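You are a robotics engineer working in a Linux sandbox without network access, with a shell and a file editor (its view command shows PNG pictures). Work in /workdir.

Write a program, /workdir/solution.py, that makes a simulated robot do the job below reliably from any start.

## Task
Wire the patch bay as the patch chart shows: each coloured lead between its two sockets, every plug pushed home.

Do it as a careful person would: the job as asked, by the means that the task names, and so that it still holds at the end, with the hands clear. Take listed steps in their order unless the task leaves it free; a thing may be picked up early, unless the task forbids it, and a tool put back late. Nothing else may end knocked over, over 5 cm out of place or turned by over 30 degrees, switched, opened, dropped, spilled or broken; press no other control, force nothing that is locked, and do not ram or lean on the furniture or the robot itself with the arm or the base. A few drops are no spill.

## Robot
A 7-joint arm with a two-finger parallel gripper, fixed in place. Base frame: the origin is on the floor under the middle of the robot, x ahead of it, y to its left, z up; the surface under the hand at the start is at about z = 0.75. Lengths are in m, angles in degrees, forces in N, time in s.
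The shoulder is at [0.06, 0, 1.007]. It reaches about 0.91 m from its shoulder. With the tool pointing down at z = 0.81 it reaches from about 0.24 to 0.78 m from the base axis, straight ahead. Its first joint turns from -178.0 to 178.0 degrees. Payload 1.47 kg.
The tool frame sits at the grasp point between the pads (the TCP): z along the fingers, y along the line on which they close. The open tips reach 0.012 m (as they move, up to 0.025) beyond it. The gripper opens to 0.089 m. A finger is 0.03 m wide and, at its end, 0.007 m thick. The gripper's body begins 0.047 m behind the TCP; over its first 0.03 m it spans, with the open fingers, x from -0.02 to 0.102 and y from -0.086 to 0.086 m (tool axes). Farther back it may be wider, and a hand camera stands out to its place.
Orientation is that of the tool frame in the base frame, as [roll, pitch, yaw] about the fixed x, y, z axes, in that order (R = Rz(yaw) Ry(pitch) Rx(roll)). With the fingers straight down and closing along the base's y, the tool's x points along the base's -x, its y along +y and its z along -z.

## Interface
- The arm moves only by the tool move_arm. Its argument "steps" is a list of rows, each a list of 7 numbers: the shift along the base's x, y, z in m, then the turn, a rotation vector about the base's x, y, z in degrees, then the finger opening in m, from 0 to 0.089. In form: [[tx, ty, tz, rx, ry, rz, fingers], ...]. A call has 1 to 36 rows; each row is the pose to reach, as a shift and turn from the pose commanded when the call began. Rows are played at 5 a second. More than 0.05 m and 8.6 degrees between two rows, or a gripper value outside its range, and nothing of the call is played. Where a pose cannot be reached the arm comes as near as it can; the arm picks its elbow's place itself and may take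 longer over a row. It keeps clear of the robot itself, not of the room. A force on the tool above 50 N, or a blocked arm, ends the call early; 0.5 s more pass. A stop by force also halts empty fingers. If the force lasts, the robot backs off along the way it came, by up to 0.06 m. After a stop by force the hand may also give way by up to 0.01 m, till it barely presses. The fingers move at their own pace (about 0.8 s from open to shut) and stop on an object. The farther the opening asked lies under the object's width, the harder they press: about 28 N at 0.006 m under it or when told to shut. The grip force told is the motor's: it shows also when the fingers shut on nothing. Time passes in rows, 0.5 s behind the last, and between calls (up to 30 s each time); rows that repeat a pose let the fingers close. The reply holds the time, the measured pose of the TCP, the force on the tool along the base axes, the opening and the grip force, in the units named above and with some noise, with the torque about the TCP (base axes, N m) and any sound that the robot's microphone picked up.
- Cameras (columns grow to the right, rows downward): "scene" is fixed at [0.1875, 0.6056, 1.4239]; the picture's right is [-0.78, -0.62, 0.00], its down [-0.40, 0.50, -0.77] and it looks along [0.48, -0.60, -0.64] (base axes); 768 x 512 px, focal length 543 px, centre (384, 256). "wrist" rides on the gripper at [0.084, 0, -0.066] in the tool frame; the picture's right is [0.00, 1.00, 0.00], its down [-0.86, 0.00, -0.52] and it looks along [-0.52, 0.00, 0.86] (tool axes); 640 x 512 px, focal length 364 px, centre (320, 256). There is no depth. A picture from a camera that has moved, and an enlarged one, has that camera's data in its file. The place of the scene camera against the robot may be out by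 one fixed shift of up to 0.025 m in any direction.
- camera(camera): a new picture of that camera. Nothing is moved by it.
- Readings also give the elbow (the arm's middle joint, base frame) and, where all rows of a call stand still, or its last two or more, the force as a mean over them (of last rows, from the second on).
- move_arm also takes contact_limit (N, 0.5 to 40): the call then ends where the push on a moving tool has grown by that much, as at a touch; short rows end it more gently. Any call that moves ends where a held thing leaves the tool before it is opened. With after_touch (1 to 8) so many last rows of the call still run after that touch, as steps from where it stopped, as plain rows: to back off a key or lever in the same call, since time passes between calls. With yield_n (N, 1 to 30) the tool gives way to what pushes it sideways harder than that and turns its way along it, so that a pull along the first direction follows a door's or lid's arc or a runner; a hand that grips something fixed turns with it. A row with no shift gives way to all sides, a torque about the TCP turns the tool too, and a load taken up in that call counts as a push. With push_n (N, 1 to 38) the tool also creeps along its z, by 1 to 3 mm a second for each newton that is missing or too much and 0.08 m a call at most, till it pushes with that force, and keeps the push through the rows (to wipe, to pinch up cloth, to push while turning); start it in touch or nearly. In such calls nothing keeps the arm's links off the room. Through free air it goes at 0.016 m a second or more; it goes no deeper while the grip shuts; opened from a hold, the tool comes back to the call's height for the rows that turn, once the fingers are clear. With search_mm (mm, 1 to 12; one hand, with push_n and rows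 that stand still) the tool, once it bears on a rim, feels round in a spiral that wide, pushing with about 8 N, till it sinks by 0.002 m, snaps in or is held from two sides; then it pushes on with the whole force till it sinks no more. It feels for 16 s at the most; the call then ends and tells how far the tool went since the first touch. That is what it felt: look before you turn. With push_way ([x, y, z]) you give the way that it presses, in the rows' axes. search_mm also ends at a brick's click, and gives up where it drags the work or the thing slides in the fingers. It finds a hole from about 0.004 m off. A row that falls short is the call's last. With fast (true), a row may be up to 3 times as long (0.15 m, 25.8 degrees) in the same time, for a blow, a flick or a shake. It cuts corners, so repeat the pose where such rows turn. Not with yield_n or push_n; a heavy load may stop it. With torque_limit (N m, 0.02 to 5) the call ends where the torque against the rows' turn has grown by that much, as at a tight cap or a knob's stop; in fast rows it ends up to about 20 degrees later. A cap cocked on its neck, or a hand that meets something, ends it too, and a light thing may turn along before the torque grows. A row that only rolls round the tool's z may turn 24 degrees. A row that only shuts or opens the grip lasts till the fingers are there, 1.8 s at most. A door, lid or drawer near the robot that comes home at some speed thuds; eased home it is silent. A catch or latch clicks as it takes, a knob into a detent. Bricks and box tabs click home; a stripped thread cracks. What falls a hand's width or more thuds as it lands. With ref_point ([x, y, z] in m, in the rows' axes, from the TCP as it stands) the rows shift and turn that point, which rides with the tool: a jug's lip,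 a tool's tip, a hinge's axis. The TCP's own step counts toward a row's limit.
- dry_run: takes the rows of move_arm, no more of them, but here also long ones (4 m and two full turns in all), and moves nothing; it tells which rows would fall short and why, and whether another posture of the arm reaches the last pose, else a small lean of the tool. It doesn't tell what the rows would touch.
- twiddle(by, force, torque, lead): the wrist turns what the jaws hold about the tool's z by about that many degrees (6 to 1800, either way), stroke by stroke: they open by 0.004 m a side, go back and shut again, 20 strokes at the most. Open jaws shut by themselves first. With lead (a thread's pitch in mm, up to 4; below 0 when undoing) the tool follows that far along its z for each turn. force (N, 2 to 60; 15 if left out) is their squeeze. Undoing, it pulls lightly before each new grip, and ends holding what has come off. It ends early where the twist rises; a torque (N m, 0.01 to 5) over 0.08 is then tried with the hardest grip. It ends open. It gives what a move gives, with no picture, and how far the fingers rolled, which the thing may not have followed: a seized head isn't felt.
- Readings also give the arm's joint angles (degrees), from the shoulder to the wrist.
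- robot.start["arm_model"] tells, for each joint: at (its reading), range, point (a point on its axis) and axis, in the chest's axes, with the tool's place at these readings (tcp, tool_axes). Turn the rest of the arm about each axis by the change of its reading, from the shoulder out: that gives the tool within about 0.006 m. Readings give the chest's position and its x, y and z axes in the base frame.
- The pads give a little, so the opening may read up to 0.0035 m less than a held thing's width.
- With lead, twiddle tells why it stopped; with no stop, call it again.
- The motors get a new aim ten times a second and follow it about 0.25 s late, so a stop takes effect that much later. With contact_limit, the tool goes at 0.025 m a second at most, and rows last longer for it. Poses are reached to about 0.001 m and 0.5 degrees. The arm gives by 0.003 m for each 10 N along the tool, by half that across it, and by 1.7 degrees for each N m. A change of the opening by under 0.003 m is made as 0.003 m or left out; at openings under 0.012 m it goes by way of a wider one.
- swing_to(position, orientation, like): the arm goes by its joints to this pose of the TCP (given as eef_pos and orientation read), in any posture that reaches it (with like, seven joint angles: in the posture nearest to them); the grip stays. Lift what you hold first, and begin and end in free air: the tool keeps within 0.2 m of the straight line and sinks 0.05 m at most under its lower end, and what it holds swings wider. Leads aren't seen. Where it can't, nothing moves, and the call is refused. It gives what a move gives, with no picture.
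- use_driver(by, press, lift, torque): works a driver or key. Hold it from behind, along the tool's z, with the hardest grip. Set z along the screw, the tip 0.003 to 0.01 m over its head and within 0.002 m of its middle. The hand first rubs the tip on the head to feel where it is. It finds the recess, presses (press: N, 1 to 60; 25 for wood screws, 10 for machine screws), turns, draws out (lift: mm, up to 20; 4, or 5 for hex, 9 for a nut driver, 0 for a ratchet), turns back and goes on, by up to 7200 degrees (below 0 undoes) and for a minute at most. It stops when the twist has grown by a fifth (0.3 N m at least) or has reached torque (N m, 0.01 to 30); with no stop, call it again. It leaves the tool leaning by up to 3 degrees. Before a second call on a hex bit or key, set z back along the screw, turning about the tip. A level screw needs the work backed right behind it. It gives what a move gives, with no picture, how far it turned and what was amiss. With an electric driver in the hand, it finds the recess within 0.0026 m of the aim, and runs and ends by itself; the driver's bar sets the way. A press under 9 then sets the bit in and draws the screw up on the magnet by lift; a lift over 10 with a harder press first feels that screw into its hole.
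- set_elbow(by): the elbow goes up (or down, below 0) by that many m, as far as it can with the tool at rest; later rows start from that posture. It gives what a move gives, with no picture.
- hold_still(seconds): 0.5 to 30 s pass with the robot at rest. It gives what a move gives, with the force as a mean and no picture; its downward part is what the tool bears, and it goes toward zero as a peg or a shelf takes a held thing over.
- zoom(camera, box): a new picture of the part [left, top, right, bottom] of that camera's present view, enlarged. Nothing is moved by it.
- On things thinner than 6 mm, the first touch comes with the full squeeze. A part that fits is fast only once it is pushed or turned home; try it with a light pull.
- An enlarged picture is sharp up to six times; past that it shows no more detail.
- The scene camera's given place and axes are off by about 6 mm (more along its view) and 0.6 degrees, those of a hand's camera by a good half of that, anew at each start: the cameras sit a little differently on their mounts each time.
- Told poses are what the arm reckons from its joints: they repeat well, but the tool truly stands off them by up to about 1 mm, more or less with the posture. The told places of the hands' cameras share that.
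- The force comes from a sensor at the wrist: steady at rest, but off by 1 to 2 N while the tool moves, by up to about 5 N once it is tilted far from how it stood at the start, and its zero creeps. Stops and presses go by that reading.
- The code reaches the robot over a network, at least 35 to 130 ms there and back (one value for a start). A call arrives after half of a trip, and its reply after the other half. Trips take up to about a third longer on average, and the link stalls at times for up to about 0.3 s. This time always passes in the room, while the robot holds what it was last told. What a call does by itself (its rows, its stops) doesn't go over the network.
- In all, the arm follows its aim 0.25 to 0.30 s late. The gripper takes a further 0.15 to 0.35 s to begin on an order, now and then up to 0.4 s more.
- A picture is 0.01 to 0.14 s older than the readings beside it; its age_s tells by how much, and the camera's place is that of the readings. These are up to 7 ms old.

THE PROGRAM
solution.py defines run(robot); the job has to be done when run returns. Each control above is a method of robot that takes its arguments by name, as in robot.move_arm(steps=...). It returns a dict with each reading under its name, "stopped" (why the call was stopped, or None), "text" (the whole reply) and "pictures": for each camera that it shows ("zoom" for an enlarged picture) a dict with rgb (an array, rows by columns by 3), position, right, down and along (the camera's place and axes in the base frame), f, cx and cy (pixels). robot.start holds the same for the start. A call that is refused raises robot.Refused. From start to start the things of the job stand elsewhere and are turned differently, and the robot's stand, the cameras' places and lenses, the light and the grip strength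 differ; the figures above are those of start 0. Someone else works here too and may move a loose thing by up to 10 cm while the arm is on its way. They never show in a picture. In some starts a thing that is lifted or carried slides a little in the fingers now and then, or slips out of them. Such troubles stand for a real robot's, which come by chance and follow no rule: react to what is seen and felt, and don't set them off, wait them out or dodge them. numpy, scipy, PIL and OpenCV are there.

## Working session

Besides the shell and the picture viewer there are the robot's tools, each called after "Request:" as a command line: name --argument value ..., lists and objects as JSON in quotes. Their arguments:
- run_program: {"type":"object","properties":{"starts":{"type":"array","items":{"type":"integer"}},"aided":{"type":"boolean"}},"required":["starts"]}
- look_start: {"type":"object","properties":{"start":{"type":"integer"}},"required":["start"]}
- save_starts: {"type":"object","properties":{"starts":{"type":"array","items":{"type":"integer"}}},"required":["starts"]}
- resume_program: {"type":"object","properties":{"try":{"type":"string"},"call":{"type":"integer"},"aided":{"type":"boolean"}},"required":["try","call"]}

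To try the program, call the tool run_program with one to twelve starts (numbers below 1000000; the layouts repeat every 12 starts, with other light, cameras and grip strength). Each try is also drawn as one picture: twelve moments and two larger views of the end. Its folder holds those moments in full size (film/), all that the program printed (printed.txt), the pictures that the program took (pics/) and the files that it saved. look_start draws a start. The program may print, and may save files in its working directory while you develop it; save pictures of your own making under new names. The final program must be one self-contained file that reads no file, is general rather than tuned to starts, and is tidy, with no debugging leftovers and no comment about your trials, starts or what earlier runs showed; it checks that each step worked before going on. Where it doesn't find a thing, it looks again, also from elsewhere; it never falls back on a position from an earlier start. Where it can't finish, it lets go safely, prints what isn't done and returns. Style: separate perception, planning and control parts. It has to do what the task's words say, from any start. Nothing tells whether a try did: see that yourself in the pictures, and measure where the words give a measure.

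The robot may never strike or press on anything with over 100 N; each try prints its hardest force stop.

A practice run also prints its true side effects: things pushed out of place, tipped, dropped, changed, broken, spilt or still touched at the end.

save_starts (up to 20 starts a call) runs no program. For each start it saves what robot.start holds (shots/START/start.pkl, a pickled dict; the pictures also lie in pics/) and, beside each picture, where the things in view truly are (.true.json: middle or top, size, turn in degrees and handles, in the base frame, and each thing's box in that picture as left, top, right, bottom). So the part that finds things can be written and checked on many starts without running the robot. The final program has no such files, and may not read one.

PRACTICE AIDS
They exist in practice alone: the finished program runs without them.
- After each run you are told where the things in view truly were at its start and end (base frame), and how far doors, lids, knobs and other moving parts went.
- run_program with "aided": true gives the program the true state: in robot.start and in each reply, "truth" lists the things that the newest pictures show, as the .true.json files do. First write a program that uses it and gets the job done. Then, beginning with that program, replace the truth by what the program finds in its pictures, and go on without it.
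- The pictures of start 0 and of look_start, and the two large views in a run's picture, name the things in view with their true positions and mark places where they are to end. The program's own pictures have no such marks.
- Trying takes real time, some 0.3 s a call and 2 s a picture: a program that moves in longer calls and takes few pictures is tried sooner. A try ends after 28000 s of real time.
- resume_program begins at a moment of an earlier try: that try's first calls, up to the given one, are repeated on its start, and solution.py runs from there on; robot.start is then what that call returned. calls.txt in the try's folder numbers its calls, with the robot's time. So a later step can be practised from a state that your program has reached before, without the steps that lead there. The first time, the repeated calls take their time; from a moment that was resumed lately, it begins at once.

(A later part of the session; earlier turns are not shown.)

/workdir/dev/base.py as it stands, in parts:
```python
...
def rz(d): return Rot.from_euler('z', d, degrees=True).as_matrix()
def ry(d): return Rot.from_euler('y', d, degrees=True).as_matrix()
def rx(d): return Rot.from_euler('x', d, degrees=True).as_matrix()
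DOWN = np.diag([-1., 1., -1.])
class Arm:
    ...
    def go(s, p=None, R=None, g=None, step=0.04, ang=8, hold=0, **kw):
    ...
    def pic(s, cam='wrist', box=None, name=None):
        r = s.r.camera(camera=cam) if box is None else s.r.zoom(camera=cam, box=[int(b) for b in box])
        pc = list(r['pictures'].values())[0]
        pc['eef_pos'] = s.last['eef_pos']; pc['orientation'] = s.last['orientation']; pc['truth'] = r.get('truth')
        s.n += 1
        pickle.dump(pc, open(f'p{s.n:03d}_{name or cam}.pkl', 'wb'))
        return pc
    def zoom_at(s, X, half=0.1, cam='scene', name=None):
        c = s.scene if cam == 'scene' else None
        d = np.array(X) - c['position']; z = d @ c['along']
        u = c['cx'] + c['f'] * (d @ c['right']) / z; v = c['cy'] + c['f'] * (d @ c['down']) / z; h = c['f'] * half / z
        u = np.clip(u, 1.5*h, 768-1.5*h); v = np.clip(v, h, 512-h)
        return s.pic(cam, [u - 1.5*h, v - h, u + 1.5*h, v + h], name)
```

Request:
run_program --starts '[0]' --aided true

```text
start 0: the program ran to its end; ended at 14 s after 16 calls; force stops 0; side effects: none; picture: runs/002_start0/film.png
truly, at the start (base frame, m): green patch lead middle [0.607, 0.322, 0.753]; green plug middle [0.488, 0.347, 0.757], turned -91.0 degrees; green plug middle [0.487, 0.301, 0.757], turned -91.0 degrees; white patch lead middle [0.589, 0.223, 0.753]; white plug middle [0.468, 0.245, 0.757], turned -89.0 degrees; white plug middle [0.469, 0.199, 0.757], turned -89.0 degrees; red patch lead middle [0.81, 0.153, 0.753]; red plug middle [0.695, 0.193, 0.757], turned -98.0 degrees; red plug middle [0.688, 0.148, 0.757], turned -98.0 degrees; blue patch lead middle [0.669, -0.28, 0.753]; blue plug middle [0.549, -0.256, 0.757],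 turned -90.0 degrees; blue plug middle [0.549, -0.302, 0.757], turned -90.0 degrees; yellow patch lead middle [0.711, -0.361, 0.754]; yellow plug middle [0.592, -0.334, 0.757], turned -92.0 degrees; yellow plug middle [0.591, -0.38, 0.757], turned -92.0 degrees; purple patch lead middle [0.589, -0.38, 0.753]
truly, at the end (base frame, m): green patch lead middle [0.607, 0.322, 0.753]; green plug middle [0.488, 0.347, 0.757], turned -91.0 degrees; green plug middle [0.487, 0.301, 0.757], turned -91.0 degrees; white patch lead middle [0.589, 0.223, 0.753]; white plug middle [0.468, 0.245, 0.757], turned -89.0 degrees; white plug middle [0.469, 0.199, 0.757], turned -89.0 degrees; red patch lead middle [0.81, 0.153, 0.753]; red plug middle [0.695, 0.193, 0.757], turned -98.0 degrees; red plug middle [0.688, 0.148, 0.757], turned -98.0 degrees; blue patch lead middle [0.669, -0.28, 0.753]; blue plug middle [0.549, -0.256, 0.757], turned -90.0 degrees; blue plug middle [0.549, -0.302, 0.757], turned -90.0 degrees; yellow patch lead middle [0.711, -0.361, 0.754]; yellow plug middle [0.592, -0.334, 0.757], turned -92.0 degrees; yellow plug middle [0.591, -0.38, 0.757], turned -92.0 degrees; purple patch lead middle [0.589, -0.38, 0.753]
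[0.675, 0.337, 0.752], [0.524, 0.347, 0.757], [0.523, 0.301, 0.757], [0.675, 0.304, 0.752]], 'top_z': 0.757}, {'name': 'green plug', 'centre': [0.488, 0.347, 0.757], 'size': [0.014, 0.014, 0.076], 'yaw': -91.0, 'tilt': 90, 'foot_top_z': [0.75, 0.764]}, {'name': 'green plug', 'centre': [0.487, 0.301, 0.757], 'size': [0.014, 0.014, 0.076], 'yaw': -91.0, 'tilt': 90, 'foot_top_z': [0.75, 0.764]}, {'name': 'white patch lead', 'centre': [0.589, 0.223, 0.753], 'corners': [[0.656, 0.241, 0.752], [0.504, 0.246, 0.757], [0.505, 0.2, 0.757], [0.656, 0.207, 0.752]], 'top_z': 0.757}, {'name': 'white plug', 'centre': [0.468, 0.245, 0.757], 'size': [0.014, 0.014, 0.076], 'yaw': -89.0, 'tilt': 90, 'foot_top_z': [0.75, 0.764]}, {'name': 'white plug', 'centre': [0.469, 0.199, 0.757], 'size': [0.014, 0.014, 0.076], 'yaw': -89.0, 'tilt': 90, 'foot_top_z': [0.75, 0.764]}, {'name': 'red patch lead', 'centre': [0.81, 0.153, 0.753], 'corners': [[0.73, 0.188, 0.757], [0.724, 0.143, 0.757], [0.874, 0.127, 0.752], [0.879, 0.16, 0.752]], 'top_z': 0.757}, {'name': 'red plug', 'centre': [0.695, 0.193, 0.757], 'size': [0.014, 0.014, 0.076], 'yaw': -98.0, 'tilt': 90, 'foot_top_z': [0.75, 0.764]}, {'name': 'red plug', 'centre': [0.688, 0.148, 0.757], 'size': [0.014, 0.014, 0.076], 'yaw': -98.0, 'tilt': 90, 'foot_top_z': [0.75, 0.764]}, {'name': 'blue patch lead', 'centre': [0.669, -0.28, 0.753], 'corners': [[0.737, -0.263, 0.752], [0.585, -0.256, 0.757], [0.585, -0.302, 0.757], [0.736, -0.296, 0.752]], 'top_z': 0.757}, {'name': 'blue plug', 'centre': [0.549, -0.256, 0.757], 'size': [0.014, 0.014, 0.076], 'yaw': -90.0, 'tilt': 90, 'foot_top_z': [0.75, 0.764]}, {'name': 'blue plug', 'centre': [0.549, -0.302, 0.757], 'size': [0.014, 0.014, 0.076], 'yaw': -90.0, 'tilt': 90, 'foot_top_z': [0.75, 0.764]}, {'name':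 'yellow patch lead', 'centre': [0.711, -0.361, 0.754], 'corners': [[0.628, -0.335, 0.757], [0.627, -0.381, 0.758], [0.778, -0.38, 0.752], [0.779, -0.347, 0.752]], 'top_z': 0.758}, {'name': 'yellow plug', 'centre': [0.592, -0.334, 0.757], 'size': [0.014, 0.014, 0.076], 'yaw': -92.0, 'tilt': 90, 'foot_top_z': [0.75, 0.764]}, {'name': 'yellow plug', 'centre': [0.591, -0.38, 0.757], 'size': [0.014, 0.014, 0.076], 'yaw': -92.0, 'tilt': 89, 'foot_top_z': [0.75, 0.765]}, {'name': 'purple patch lead', 'centre': [0.589, -0.38, 0.753], 'corners': [[0.653, -0.353, 0.752], [0.502, -0.37, 0.757], [0.509, -0.416, 0.757], [0.658, -0.386, 0.752]], 'top_z': 0.757}], 'pictures': {}}
11.999120712280273
```

```bash
cd /workdir; ls -R runs/002_start0; cut -c1-600 runs/002_start0/printed.txt; cat runs/002_start0/calls.txt | cut -c1-200
```

```text
runs/002_start0:
calls.txt
film
film.png
p001_wrist.pkl
p002_wrist.pkl
p003_wrist.pkl
p004_wrist.pkl
p005_wrist.pkl
p006_scene.pkl
p007_scene.pkl
p008_wrist.pkl
pics
printed.txt
solution.py

runs/002_start0/film:
00_0s.png
01_0s.png
02_6s.png
03_6s.png
04_6s.png
05_6s.png
06_11s.png
07_11s.png
08_11s.png
09_11s.png
10_14s.png
11_14s.png

runs/002_start0/pics:
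000_scene.json
000_scene.png
000_wrist.json
000_wrist.png
002_wrist.json
002_wrist.png
004_wrist.json
004_wrist.png
005_zoom.json
005_zoom.png
006_wrist.json
006_wrist.png
009_wrist.json
009_wrist.png
011_wrist.json
011_wrist.png
012_zoom.json
012_zoom.png
015_zoom.json
015_zoom.png
017_wrist.json
017_wrist.png
/workdir/runs/002_start0 ['.link', 'solution.py', 'printed.txt', 'pics']
[{'name': 'green patch lead', 'centre': [0.607, 0.322, 0.753], 'corners': [[0.675, 0.337, 0.752], [0.524, 0.347, 0.757], [0.523, 0.301, 0.757], [0.675, 0.304, 0.752]], 'top_z': 0.757}, {'name': 'green plug', 'centre': [0.488, 0.347, 0.757], 'size': [0.014, 0.014, 0.076], 'yaw': -91.0, 'tilt': 90, 'foot_top_z': [0.75, 0.764]}, {'name': 'green plug', 'centre': [0.487, 0.301, 0.757], 'size': [0.014, 0.014, 0.076], 'yaw': -91.0, 'tilt': 90, 'foot_top_z': [0.75, 0.764]}, {'name': 'white patch lead', 'centre': [0.589, 0.223, 0.753], 'corners': [[0.656, 0.241, 0.752], [0.504, 0.246, 0.757], [0.505, 0
time_s: 1.8
eef_pos: [0.5496, 0.0005, 1.0525]
orientation: [179.8, -30.8, -179.8]
contact_force: [0.4, 0.0, 0.2]
moment: [-0.04, 0.06, 0.01]
grip_width: 0.0888
grasp_force: 0.1
joint angles: [150.6, -48.2, -114.5, 51.5, -32.3, 129.0, -158.4]
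elbow: [0.2861, -0.0731, 1.1861]
joints allow a turn about the tool's z of: [350.0, -20.0]
chest position: [-0.0, 0.0, 1.007]
chest axes: [[1.0, 0.0001, 0.0002], [-0.0001, 1.0, 0.0], [-0.0002, 0.0, 1.0]] dict_keys(['stopped', 'text', 'time_s', 'eef_pos', 'orientation', 'contact_force', 'moment', 'grip_width', 'grasp_force', 'joint angles', 'elbow', "joints allow a turn about the tool's z of", 'chest position', 'chest axes', 'truth', 'pictures']) dict_keys([]) 0.745166540145874
STOP time_s: 3.3
eef_pos: [0.5822, -0.0124, 1.0371]
orientation: [179.6, -31.0, 180.0]
contact_force: [-0.1, 0.3, -0.2]
moment: [-0.05, 0.01, 0.02]
grip_width: 0.0888
grasp_force: 0.1
joint angles: [169.9, -56.3, -138.8, 23.4, -29.9, 135.8, -171.7]
elbow: [0.3283, -0.0121, 1.1369]
out of reach, approached as far as the arm can: row 2 (row 2: the arm is stretched; short by 0.037 m and 0.0 degrees)
joints allow a turn about the tool's z of: [350.0, 0.0]
chest position: [0.0002, 0.0, 1.007]
chest axes: [[1.0, 0.0001, 0.0], [-0.0001, 1.0, 0.0], [0.0, 0.0, 1.0]]
time_s: 3.3
eef_pos: [0.5822, -0.0124, 1.0371]
orientation: [179.6, -31.0, 180.0]
contact_force: [-0.1, 0.3, -0.2]
moment: [-0.05, 0.01, 0.02]
grip_width: 0.0888
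grasp_force: 0.1
joint angles: [169.9, -56.3, -138.8, 23.4, -29.9, 135.8, -171.7]
elbow: [0.3283, -0.0121, 1.1369]
out of reach, approached as far as the arm can: row 2 (row 2: the arm is stretched; short by 0.037 m and 0.0 degrees)
joints allow a turn about the tool's z of: [350.0, 0.0]
chest position: [0.0002, 0.0, 1.007]
chest axes: [[1.0, 0.0001, 0.0], [-0.0001, 1.0, 0.0], [0.0, 0.0, 1.0]]
taken
{'stopped': None, 'text': 'would fall short: row 1 (row 1: the arm is stretched; short by 0.138 m and 21.0 degrees; no clear posture reaches the last pose from here)', 'would fall short': 'row 1 (row 1: the arm is stretched; short by 0.138 m and 21.0 degrees; no clear posture reaches the last pose from here)', 'truth': [{'name': 'green patch lead', 'centre': [0.607, 0.322, 0.753], 'corners': [[0.675, 0.337, 0.752], [0.524, 0.347, 0.757], [0.523, 0.301, 0.757], [0.675, 0.304, 0.752]], 'top_z': 0.757}, {'name': 'green plug', 'centre': [0.488, 0.347, 0.757], 'size': [0.014, 0.014, 0.076], 'yaw': 
11.999120712280273
1 1.8 s move_arm
2 1.9 s camera
3 3.3 s move_arm
4 3.4 s camera
5 3.5 s zoom
6 3.7 s camera
7 6.0 s move_arm
8 6.1 s camera
9 9.0 s move_arm
10 9.1 s camera
11 9.3 s zoom
12 11.1 s move_arm
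13 11.2 s zoom
14 13.9 s move_arm
15 14.0 s camera
16 14.1 s dry_run
```

View /workdir/runs/002_start0/film.png

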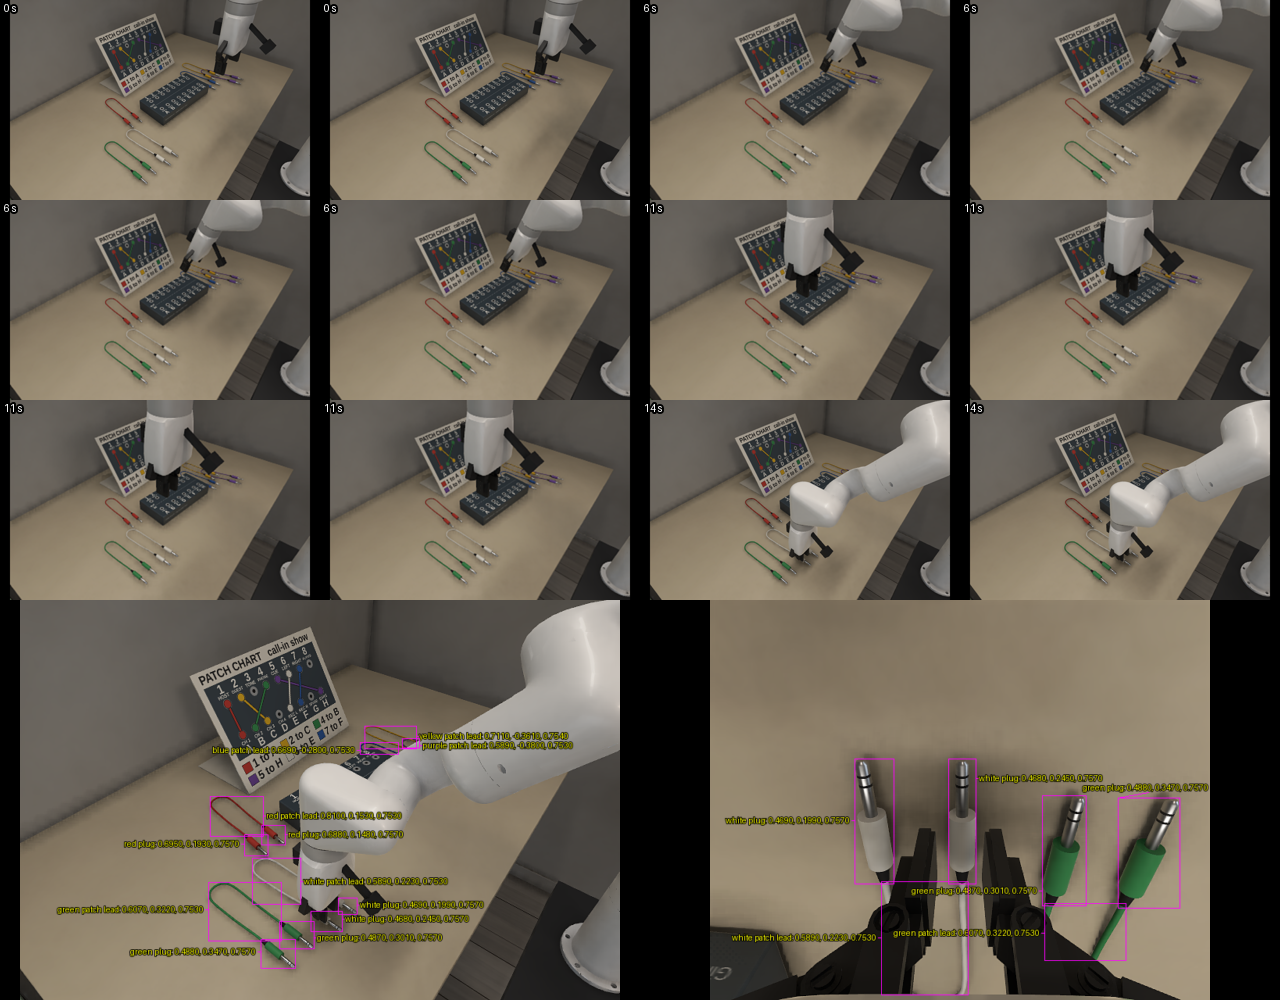

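```bash
cd /workdir; cat > dev/m.py <<'EOF'
#!/usr/bin/env python3
# montage: m.py out cols width files...
import sys,cv2,numpy as np,os
out,cols,w=sys.argv[1],int(sys.argv[2]),int(sys.argv[3]); fs=sys.argv[4:]
ims=[]
for f in fs:
    im=cv2.imread(f); im=cv2.resize(im,(w,int(im.shape[0]*w/im.shape[1])),interpolation=cv2.INTER_AREA if w<im.shape[1] else cv2.INTER_CUBIC)
    cv2.putText(im,os.path.basename(f)[:-4],(3,14),0,0.5,(0,255,255),1); ims.append(im)
rows=[]
for i in range(0,len(ims),cols):
    r=ims[i:i+cols]; h=max(x.shape[0] for x in r)
    r=[np.pad(x,((0,h-x.shape[0]),(0,0),(0,0))) for x in r]+[np.zeros((h,w,3),np.uint8)]*(cols-len(r))
    rows.append(np.hstack(r))
cv2.imwrite(out,np.vstack(rows))
EOF
chmod +x dev/m.py; P=runs/002_start0/pics; dev/m.py tmp/a.png 2 700 $P/004_wrist.png $P/005_zoom.png $P/009_wrist.png $P/012_zoom.png $P/015_zoom.png $P/017_wrist.png; cat $P/005_zoom.json; python3 -c "
import cv2;print(cv2.imread('$P/005_zoom.png').shape,cv2.imread('$P/012_zoom.png').shape)"
```

```text
{"position": [0.5435, -0.0144, 1.1364], "right": [0.0044, 1.0, 0.0047], "down": [1.0, -0.0044, 0.0029], "along": [0.0029, 0.0047, -1.0], "f": 728.7, "cx": 320.0, "cy": 256.0, "age_s": 0.035}(512, 640, 3) (512, 768, 3)
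```

View /workdir/tmp/a.png

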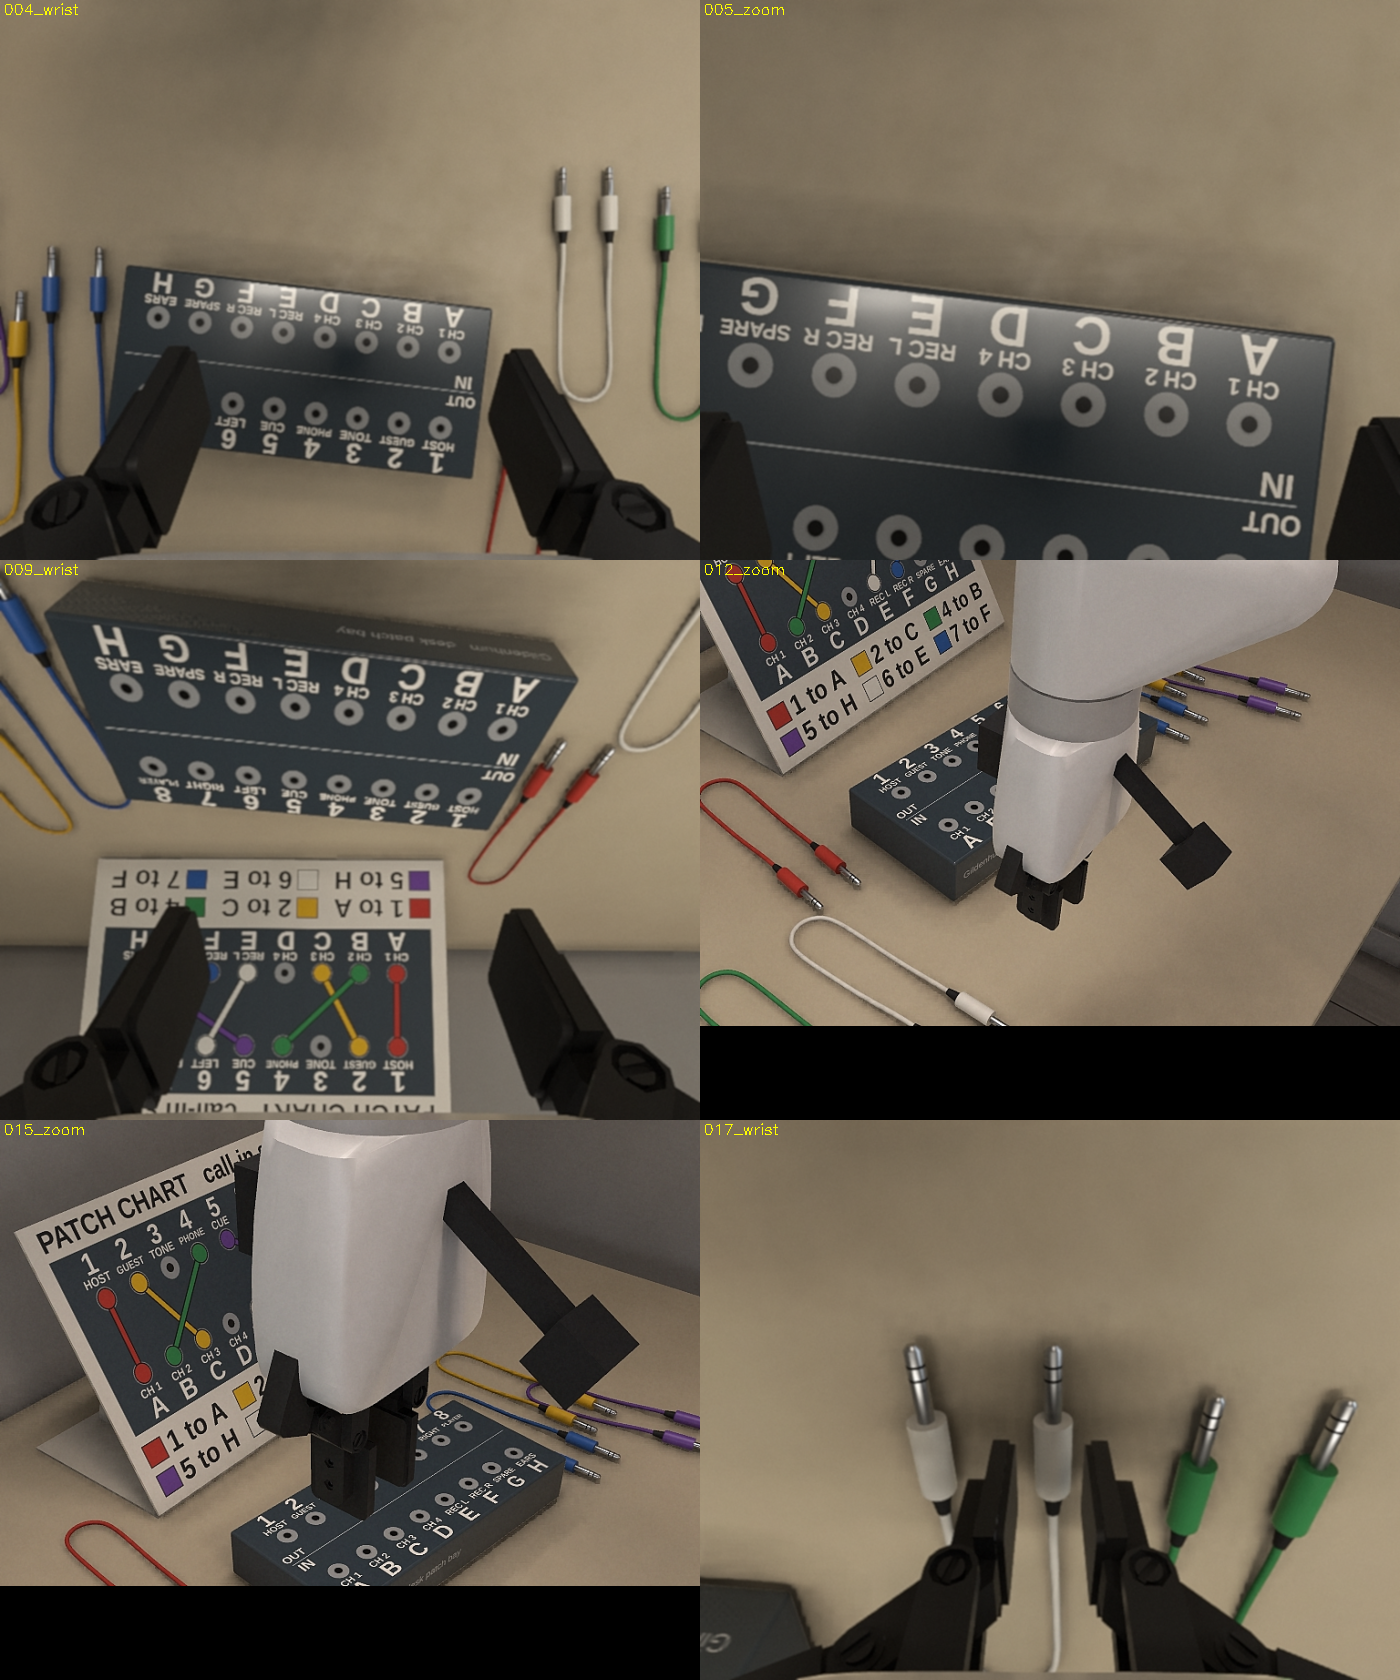

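```bash
cd /workdir; cat > dev/t1.py <<'EOF'
import pickle,numpy as np,cv2
from scipy.optimize import least_squares
def ray(c,u,v): return c['along']+c['right']*(u-c['cx'])/c['f']+c['down']*(v-c['cy'])/c['f']
def tri(obs):
    A=np.zeros((3,3));b=np.zeros(3)
    for c,u,v in obs:
        d=ray(c,u,v);d/=np.linalg.norm(d);M=np.eye(3)-np.outer(d,d);A+=M;b+=M@c['position']
    return np.linalg.solve(A,b)
L=lambda n:pickle.load(open(f'runs/002_start0/{n}.pkl','rb'))
a,b=L('p002_wrist'),L('p004_wrist');k=640/700
for n,p,q in [('A',(449,352),(502,728-560)),('H',(158,317),(126,689-560)),('1',(440,428),(469,796-560)),('6',(232,404),(248,775-560)),('cA',(491,309),(577,679-560)),('cH',(127,266),(45,612-560)),('c1',(472,478),(488,829-560))]:
    print(n,tri([(a,p[0]*k,p[1]*k),(b,q[0]*k,q[1]*k)]).round(4))
def ortho(c,x0,x1,y0,y1,z,res):
    X,Y=np.meshgrid(np.arange(x1,x0,-res),np.arange(y1,y0,-res),indexing='ij')
    d=np.stack([X,Y,np.full_like(X,z)],-1)-c['position'];zz=d@c['along']
    return cv2.remap(c['rgb'],(c['cx']-.5+c['f']*(d@c['right'])/zz).astype('f4'),(c['cy']-.5+c['f']*(d@c['down'])/zz).astype('f4'),cv2.INTER_CUBIC)[...,::-1]
o=ortho(L('p008_wrist'),0.42,0.53,0.18,0.32,0.757,0.000125).copy()
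for i in range(0,o.shape[0],80): cv2.line(o,(0,i),(30,i),(0,255,255)); cv2.putText(o,f'{0.53-i*0.000125:.3f}',(32,i+4),0,0.4,(0,255,255))
cv2.imwrite('tmp/a.png',o)
EOF
python3 dev/t1.py
```

```text
A [0.6035 0.0664 0.8136]
H [ 0.5736 -0.1649  0.8183]
1 [0.6649 0.0589 0.8142]
6 [ 0.6445 -0.1081  0.8138]
cA [0.5689 0.0998 0.8148]
cH [ 0.5331 -0.1911  0.8139]
c1 [0.707  0.0854 0.8115]
```

View /workdir/tmp/a.png

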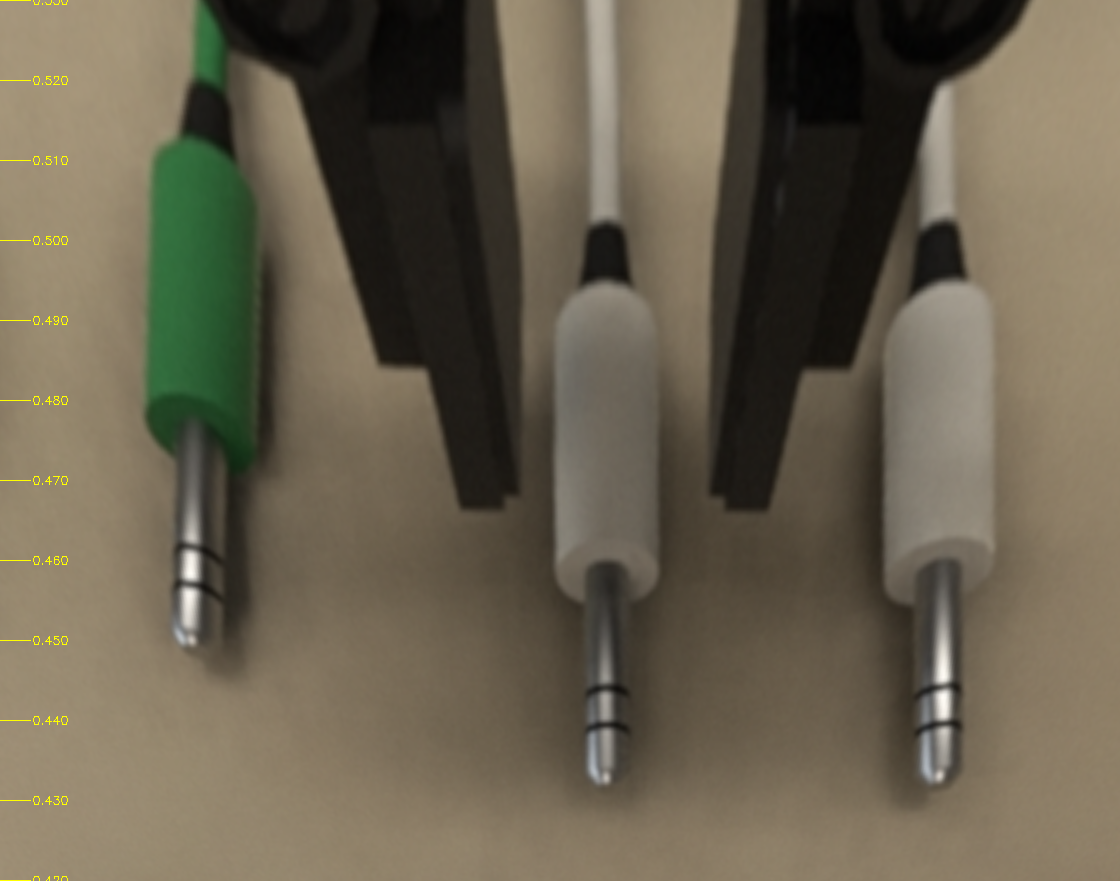

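```bash
cd /workdir; cat > dev/e2.py <<'EOF'
def brief(r): return {k:r[k] for k in ('time_s','eef_pos','contact_force','moment','grip_width','grasp_force','stopped')}
def run(robot):
    a = Arm(robot); a.scene = robot.start['pictures']['scene']
    t=time.time()
    for g in (0.03,0.014):
        a.go([0.38, 0.3, 0.80], DOWN, g=g, hold=2)
        r=a.go([0.38,0.3,0.76],step=0.002,contact_limit=3); print(g,brief(r))
        a.go([0.38, 0.3, 0.80])
    # barrel grasp
    a.go([0.497,0.347,0.80],g=0.028); a.go([0.497,0.347,0.776],step=0.01); print(brief(a.go(g=0.0,hold=3)))
    a.pic()
    for z in (0.86,0.96):
        print(brief(a.go([0.497,0.347,z],step=0.02))); a.zoom_at([0.53,0.33,z-0.08],0.13)
    a.go([0.497,0.347,0.777],step=0.02); a.go(g=0.028,hold=2); a.go([0.497,0.347,0.85]); a.zoom_at([0.53,0.33,0.78],0.13)
    print(time.time()-t)
    # relief grasp
    a.go([0.513,0.246,0.80],g=0.028); a.go([0.513,0.246,0.776],step=0.01); print(brief(a.go(g=0.0,hold=3)))
    a.pic()
    print(brief(a.go([0.513,0.246,0.88],step=0.02))); a.zoom_at([0.53,0.23,0.82],0.1); a.pic()
    a.go([0.513,0.246,0.777],step=0.02); a.go(g=0.028,hold=2); a.go([0.513,0.246,0.82])
    # cord grasp
    a.go([0.55,0.201,0.80],g=0.028); a.go([0.55,0.201,0.775],step=0.01); print(brief(a.go(g=0.0,hold=3)))
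    a.pic()
    print(brief(a.go([0.55,0.201,0.90],step=0.02))); a.zoom_at([0.53,0.2,0.82],0.1); a.pic()
    print(brief(a.go([0.45,0.201,1.15],step=0.02))); a.zoom_at([0.48,0.2,0.95],0.22); a.pic()
    print(time.time()-t)
EOF
cat dev/base.py dev/e2.py > solution.py
```

```text
(no output)
```

Request:
run_program --starts '[0]'

```text
start 0: the program ran to its end; ended at 51 s after 38 calls; force stops 0; side effects: pb white lead is still touched; pb white lead a does not stay where it was left; picture: runs/003_start0/film.png
truly, at the start (base frame, m): green patch lead middle [0.607, 0.322, 0.753]; green plug middle [0.488, 0.347, 0.757], turned -91.0 degrees; green plug middle [0.487, 0.301, 0.757], turned -91.0 degrees; white patch lead middle [0.589, 0.223, 0.753]; white plug middle [0.468, 0.245, 0.757], turned -89.0 degrees; white plug middle [0.469, 0.199, 0.757], turned -89.0 degrees; red patch lead middle [0.81, 0.153, 0.753]; red plug middle [0.695, 0.193, 0.757], turned -98.0 degrees; red plug middle [0.688, 0.148, 0.757], turned -98.0 degrees; blue patch lead middle [0.669, -0.28, 0.753]; blue plug middle [0.549, -0.256, 0.757], turned -90.0 degrees; blue plug middle [0.549, -0.302, 0.757], turned -90.0 degrees; yellow patch lead middle [0.711, -0.361, 0.754]; yellow plug middle [0.592, -0.334, 0.757], turned -92.0 degrees; yellow plug middle [0.591, -0.38, 0.757], turned -92.0 degrees; purple patch lead middle [0.589, -0.38, 0.753]
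truly, at the end (base frame, m): green patch lead middle [0.606, 0.332, 0.753]; green plug middle [0.488, 0.346, 0.757], turned -87.0 degrees; green plug middle [0.485, 0.302, 0.757], turned -82.0 degrees; white patch lead middle [0.496, 0.202, 1.033]; white plug middle [0.5, 0.206, 0.843], turned 172.0 degrees; white plug middle [0.381, 0.192, 1.091], turned -138.0 degrees; red patch lead middle [0.81, 0.153, 0.753]; red plug middle [0.695, 0.193, 0.757], turned -98.0 degrees; red plug middle [0.688, 0.148, 0.757], turned -98.0 degrees; blue patch lead middle [0.669, -0.28, 0.753]; blue plug middle [0.549, -0.256, 0.757], turned -90.0 degrees; blue plug middle [0.549, -0.302, 0.757], turned -90.0 degrees; yellow patch lead middle [0.711, -0.361, 0.754]; yellow plug middle [0.592, -0.334, 0.757], turned -92.0 degrees; yellow plug middle [0.591, -0.38, 0.757], turned -92.0 degrees; purple patch lead middle [0.589, -0.38, 0.753]
 force on the tool changed by as much as was asked; the commanded pose now lies on the row's line, as far along as the tool got"}
STOP time_s: 12.6
eef_pos: [0.3793, 0.2998, 0.7748]
orientation: [180.0, -0.1, 179.9]
contact_force: [-0.5, 0.0, 1.1]
moment: [0.01, -0.03, 0.0]
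grip_width: 0.0136
grasp_force: 0.0
joint angles: [95.6, 23.0, -50.9, 134.0, 31.9, 35.3, -159.8]
elbow: [0.0861, 0.148, 1.264]
joints allow a turn about the tool's z of: [360.0, -30.0]
chest position: [0.0002, 0.0, 1.007]
chest axes: [[1.0, 0.0, 0.0], [0.0, 1.0, 0.0], [0.0, 0.0, 1.0]]
stopped in row 15: the force on the tool changed by as much as was asked; the commanded pose now lies on the row's line, as far along as the tool got
0.014 {'time_s': 12.6, 'eef_pos': [0.3793, 0.2998, 0.7748], 'contact_force': [-0.5, 0.0, 1.1], 'moment': [0.01, -0.03, 0.0], 'grip_width': 0.0136, 'grasp_force': 0.0, 'stopped': "stopped in row 15: the force on the tool changed by as much as was asked; the commanded pose now lies on the row's line, as far along as the tool got"}
{'time_s': 18.0, 'eef_pos': [0.4972, 0.3462, 0.7765], 'contact_force': [0.1, -0.2, 0.2], 'moment': [0.04, 0.01, 0.0], 'grip_width': 0.014, 'grasp_force': 27.5, 'stopped': None}
{'time_s': 19.8, 'eef_pos': [0.4974, 0.3464, 0.86], 'contact_force': [0.2, 0.0, -0.3], 'moment': [0.02, 0.03, 0.0], 'grip_width': 0.014, 'grasp_force': 28.3, 'stopped': None}
{'time_s': 21.6, 'eef_pos': [0.4976, 0.3461, 0.9599], 'contact_force': [0.3, -0.4, -0.5], 'moment': [0.05, 0.05, 0.0], 'grip_width': 0.014, 'grasp_force': 27.9, 'stopped': None}
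18.50239658355713
{'time_s': 33.3, 'eef_pos': [0.5133, 0.2463, 0.7758], 'contact_force': [0.2, -0.1, 0.2], 'moment': [0.02, 0.02, 0.01], 'grip_width': 0.008, 'grasp_force': 28.1, 'stopped': None}
{'time_s': 35.4, 'eef_pos': [0.5134, 0.2453, 0.8805], 'contact_force': [0.0, -0.2, -0.1], 'moment': [0.02, -0.01, 0.01], 'grip_width': 0.008, 'grasp_force': 27.8, 'stopped': None}
{'time_s': 44.7, 'eef_pos': [0.5501, 0.2003, 0.7754], 'contact_force': [0.2, -0.1, 0.4], 'moment': [0.01, 0.02, 0.01], 'grip_width': 0.0039, 'grasp_force': 28.3, 'stopped': None}
{'time_s': 46.9, 'eef_pos': [0.55, 0.2006, 0.9002], 'contact_force': [0.2, 0.0, -0.4], 'moment': [0.01, 0.03, 0.01], 'grip_width': 0.0039, 'grasp_force': 28.1, 'stopped': None}
{'time_s': 50.6, 'eef_pos': [0.4501, 0.2013, 1.1498], 'contact_force': [0.4, 0.0, -0.3], 'moment': [0.02, 0.05, 0.0], 'grip_width': 0.0037, 'grasp_force': 27.8, 'stopped': None}
42.46401286125183
```

```bash
cd /workdir; grep "^0.0" runs/003_start0/printed.txt | cut -c1-200; P=runs/003_start0/pics; dev/m.py tmp/a.png 3 560 $(ls $P/*.png | tail -n +3)
```

```text
0.03 {'time_s': 6.9, 'eef_pos': [0.3804, 0.3005, 0.7748], 'contact_force': [0.0, 0.0, 0.6], 'moment': [0.0, -0.01, 0.01], 'grip_width': 0.0297, 'grasp_force': 0.0, 'stopped': "stopped in row 16: the f
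0.014 {'time_s': 12.6, 'eef_pos': [0.3793, 0.2998, 0.7748], 'contact_force': [-0.5, 0.0, 1.1], 'moment': [0.01, -0.03, 0.0], 'grip_width': 0.0136, 'grasp_force': 0.0, 'stopped': "stopped in row 15: th
```

View /workdir/tmp/a.png

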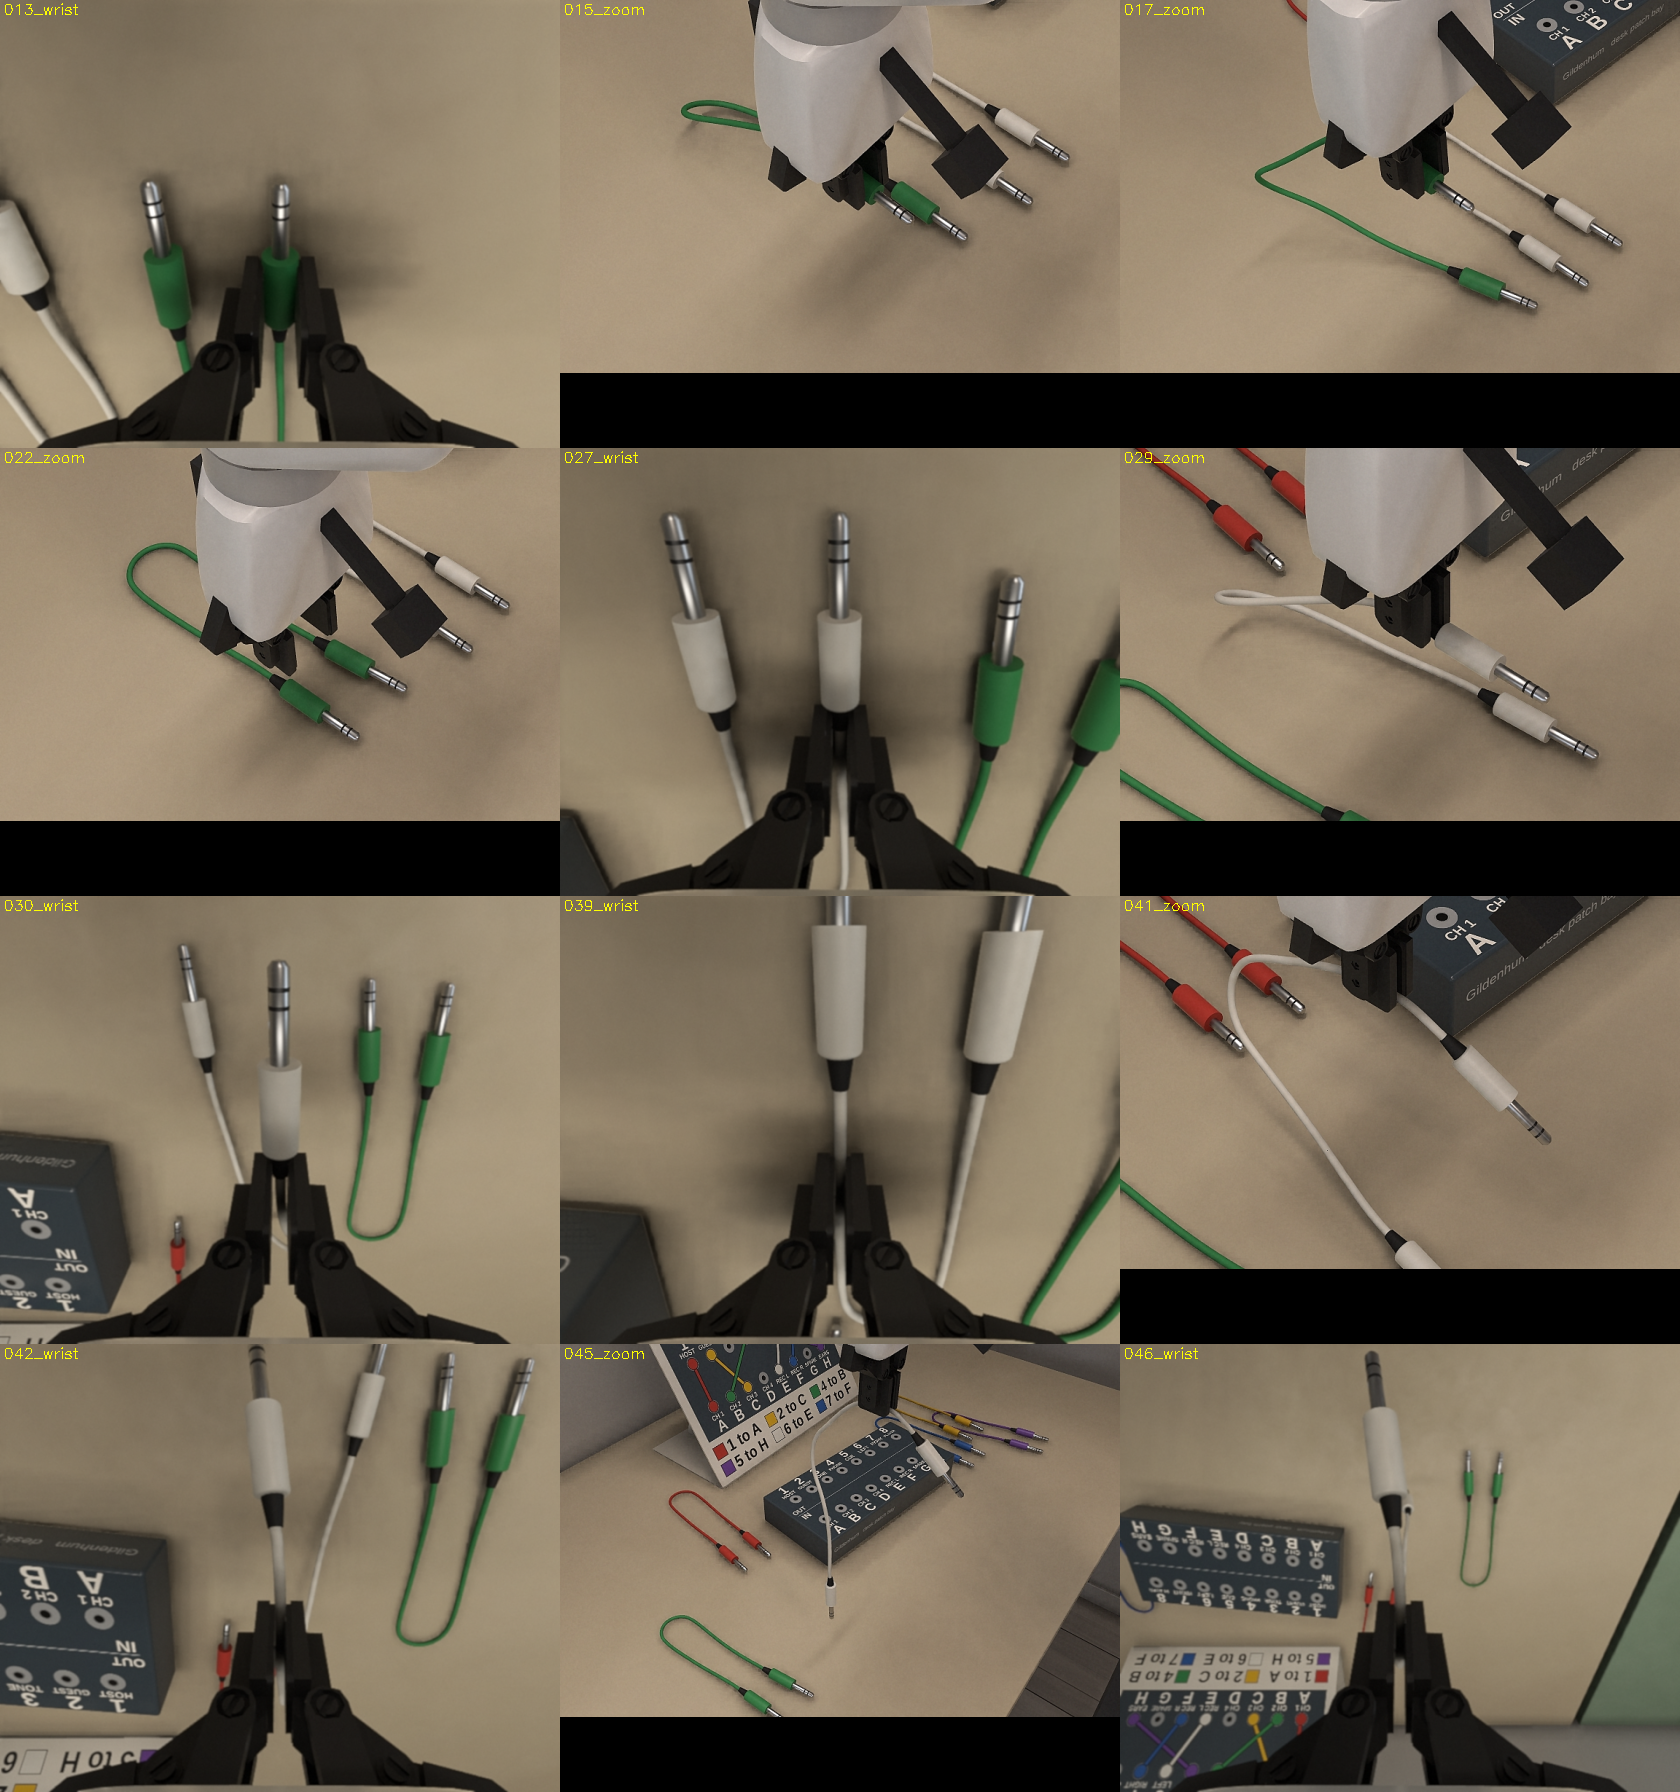

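```bash
cd /workdir; cat >> dev/base.py <<'EOF'

def brief(r): return {k:r[k] for k in r if k in ('time_s','eef_pos','contact_force','moment','grip_width','grasp_force','stopped','joint angles') or 'sound' in k}
def hand(psi, pitch=0, roll=0):
    # psi: azimuth of tool x (camera side); pitch>0: fingers point toward the camera side
    return rz(psi) @ ry(-pitch) @ rx(roll) @ np.diag([1., -1., -1.])
CAM = np.array([0.084, 0, -0.066]); CAMZ = np.array([-0.5178, 0, 0.8555])
def view(X, d, R): return np.array(X) - R @ (CAMZ * d + CAM)
def swing(a, p, R, like=None):
    kw = {} if like is None else {'like': [float(v) for v in like]}
    a.last = a.r.swing_to(position=[float(v) for v in p], orientation=[float(v) for v in Rot.from_matrix(R).as_euler('xyz', degrees=True)], **kw)
    a.p, a.R = np.array(p, float), R
    return a.last
EOF
cat > dev/e3.py <<'EOF'
def run(robot):
    a = Arm(robot); a.scene = robot.start['pictures']['scene']
    tr = robot.start['truth']
    print(brief(swing(a,[0.45,0,1.1],hand(0,31),[0,-20,0,90,0,60,0])))
    B=[0.63,-0.02,0.79]
    for d,R in [(0.45,hand(0,31)),(0.28,hand(0,55)),(0.28,hand(-60,10)),(0.28,hand(60,35)),(0.25,hand(100,-15)),(0.25,hand(150,0))]:
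        print(brief(a.go(view(B,d,R),R,hold=2))); a.pic()
    print(brief(swing(a,[0.5,0,1.0],hand(0,85),[0,-20,0,110,0,-30,0]))); a.pic()
    print(brief(swing(a,[0.45,0,1.0],hand(0,0),[0,-20,0,90,0,60,0])))
    pl=[t for t in tr if t['name'] in('red plug','blue plug')]
    t=min(pl,key=lambda t:t['centre'][0]+0.5*abs(t['centre'][1])); print(t)
    psi=t['yaw']+90; d=rz(psi)[:,0]; c=np.array(t['centre'])+0.009*d; c[2]=0.776
    a.go(c+[0,0,0.06],hand(psi),g=0.03); a.pic(); a.zoom_at(c+0.08*d,0.08)
    a.go(c,step=0.01); print(brief(a.go(g=0,hold=2)))
    a.go(c+[0,0,0.004])
    for k in range(8):
        r=a.go(a.p-0.025*d,step=0.01,contact_limit=15); print(brief(r))
        if r['stopped']: break
    a.zoom_at(c+0.0*d,0.15)
    a.go(g=0.03,hold=2); a.go(a.p+[0.1,0,0.15]); a.pic()
EOF
cat dev/base.py dev/e3.py > solution.py
```

```text
(no output)
```

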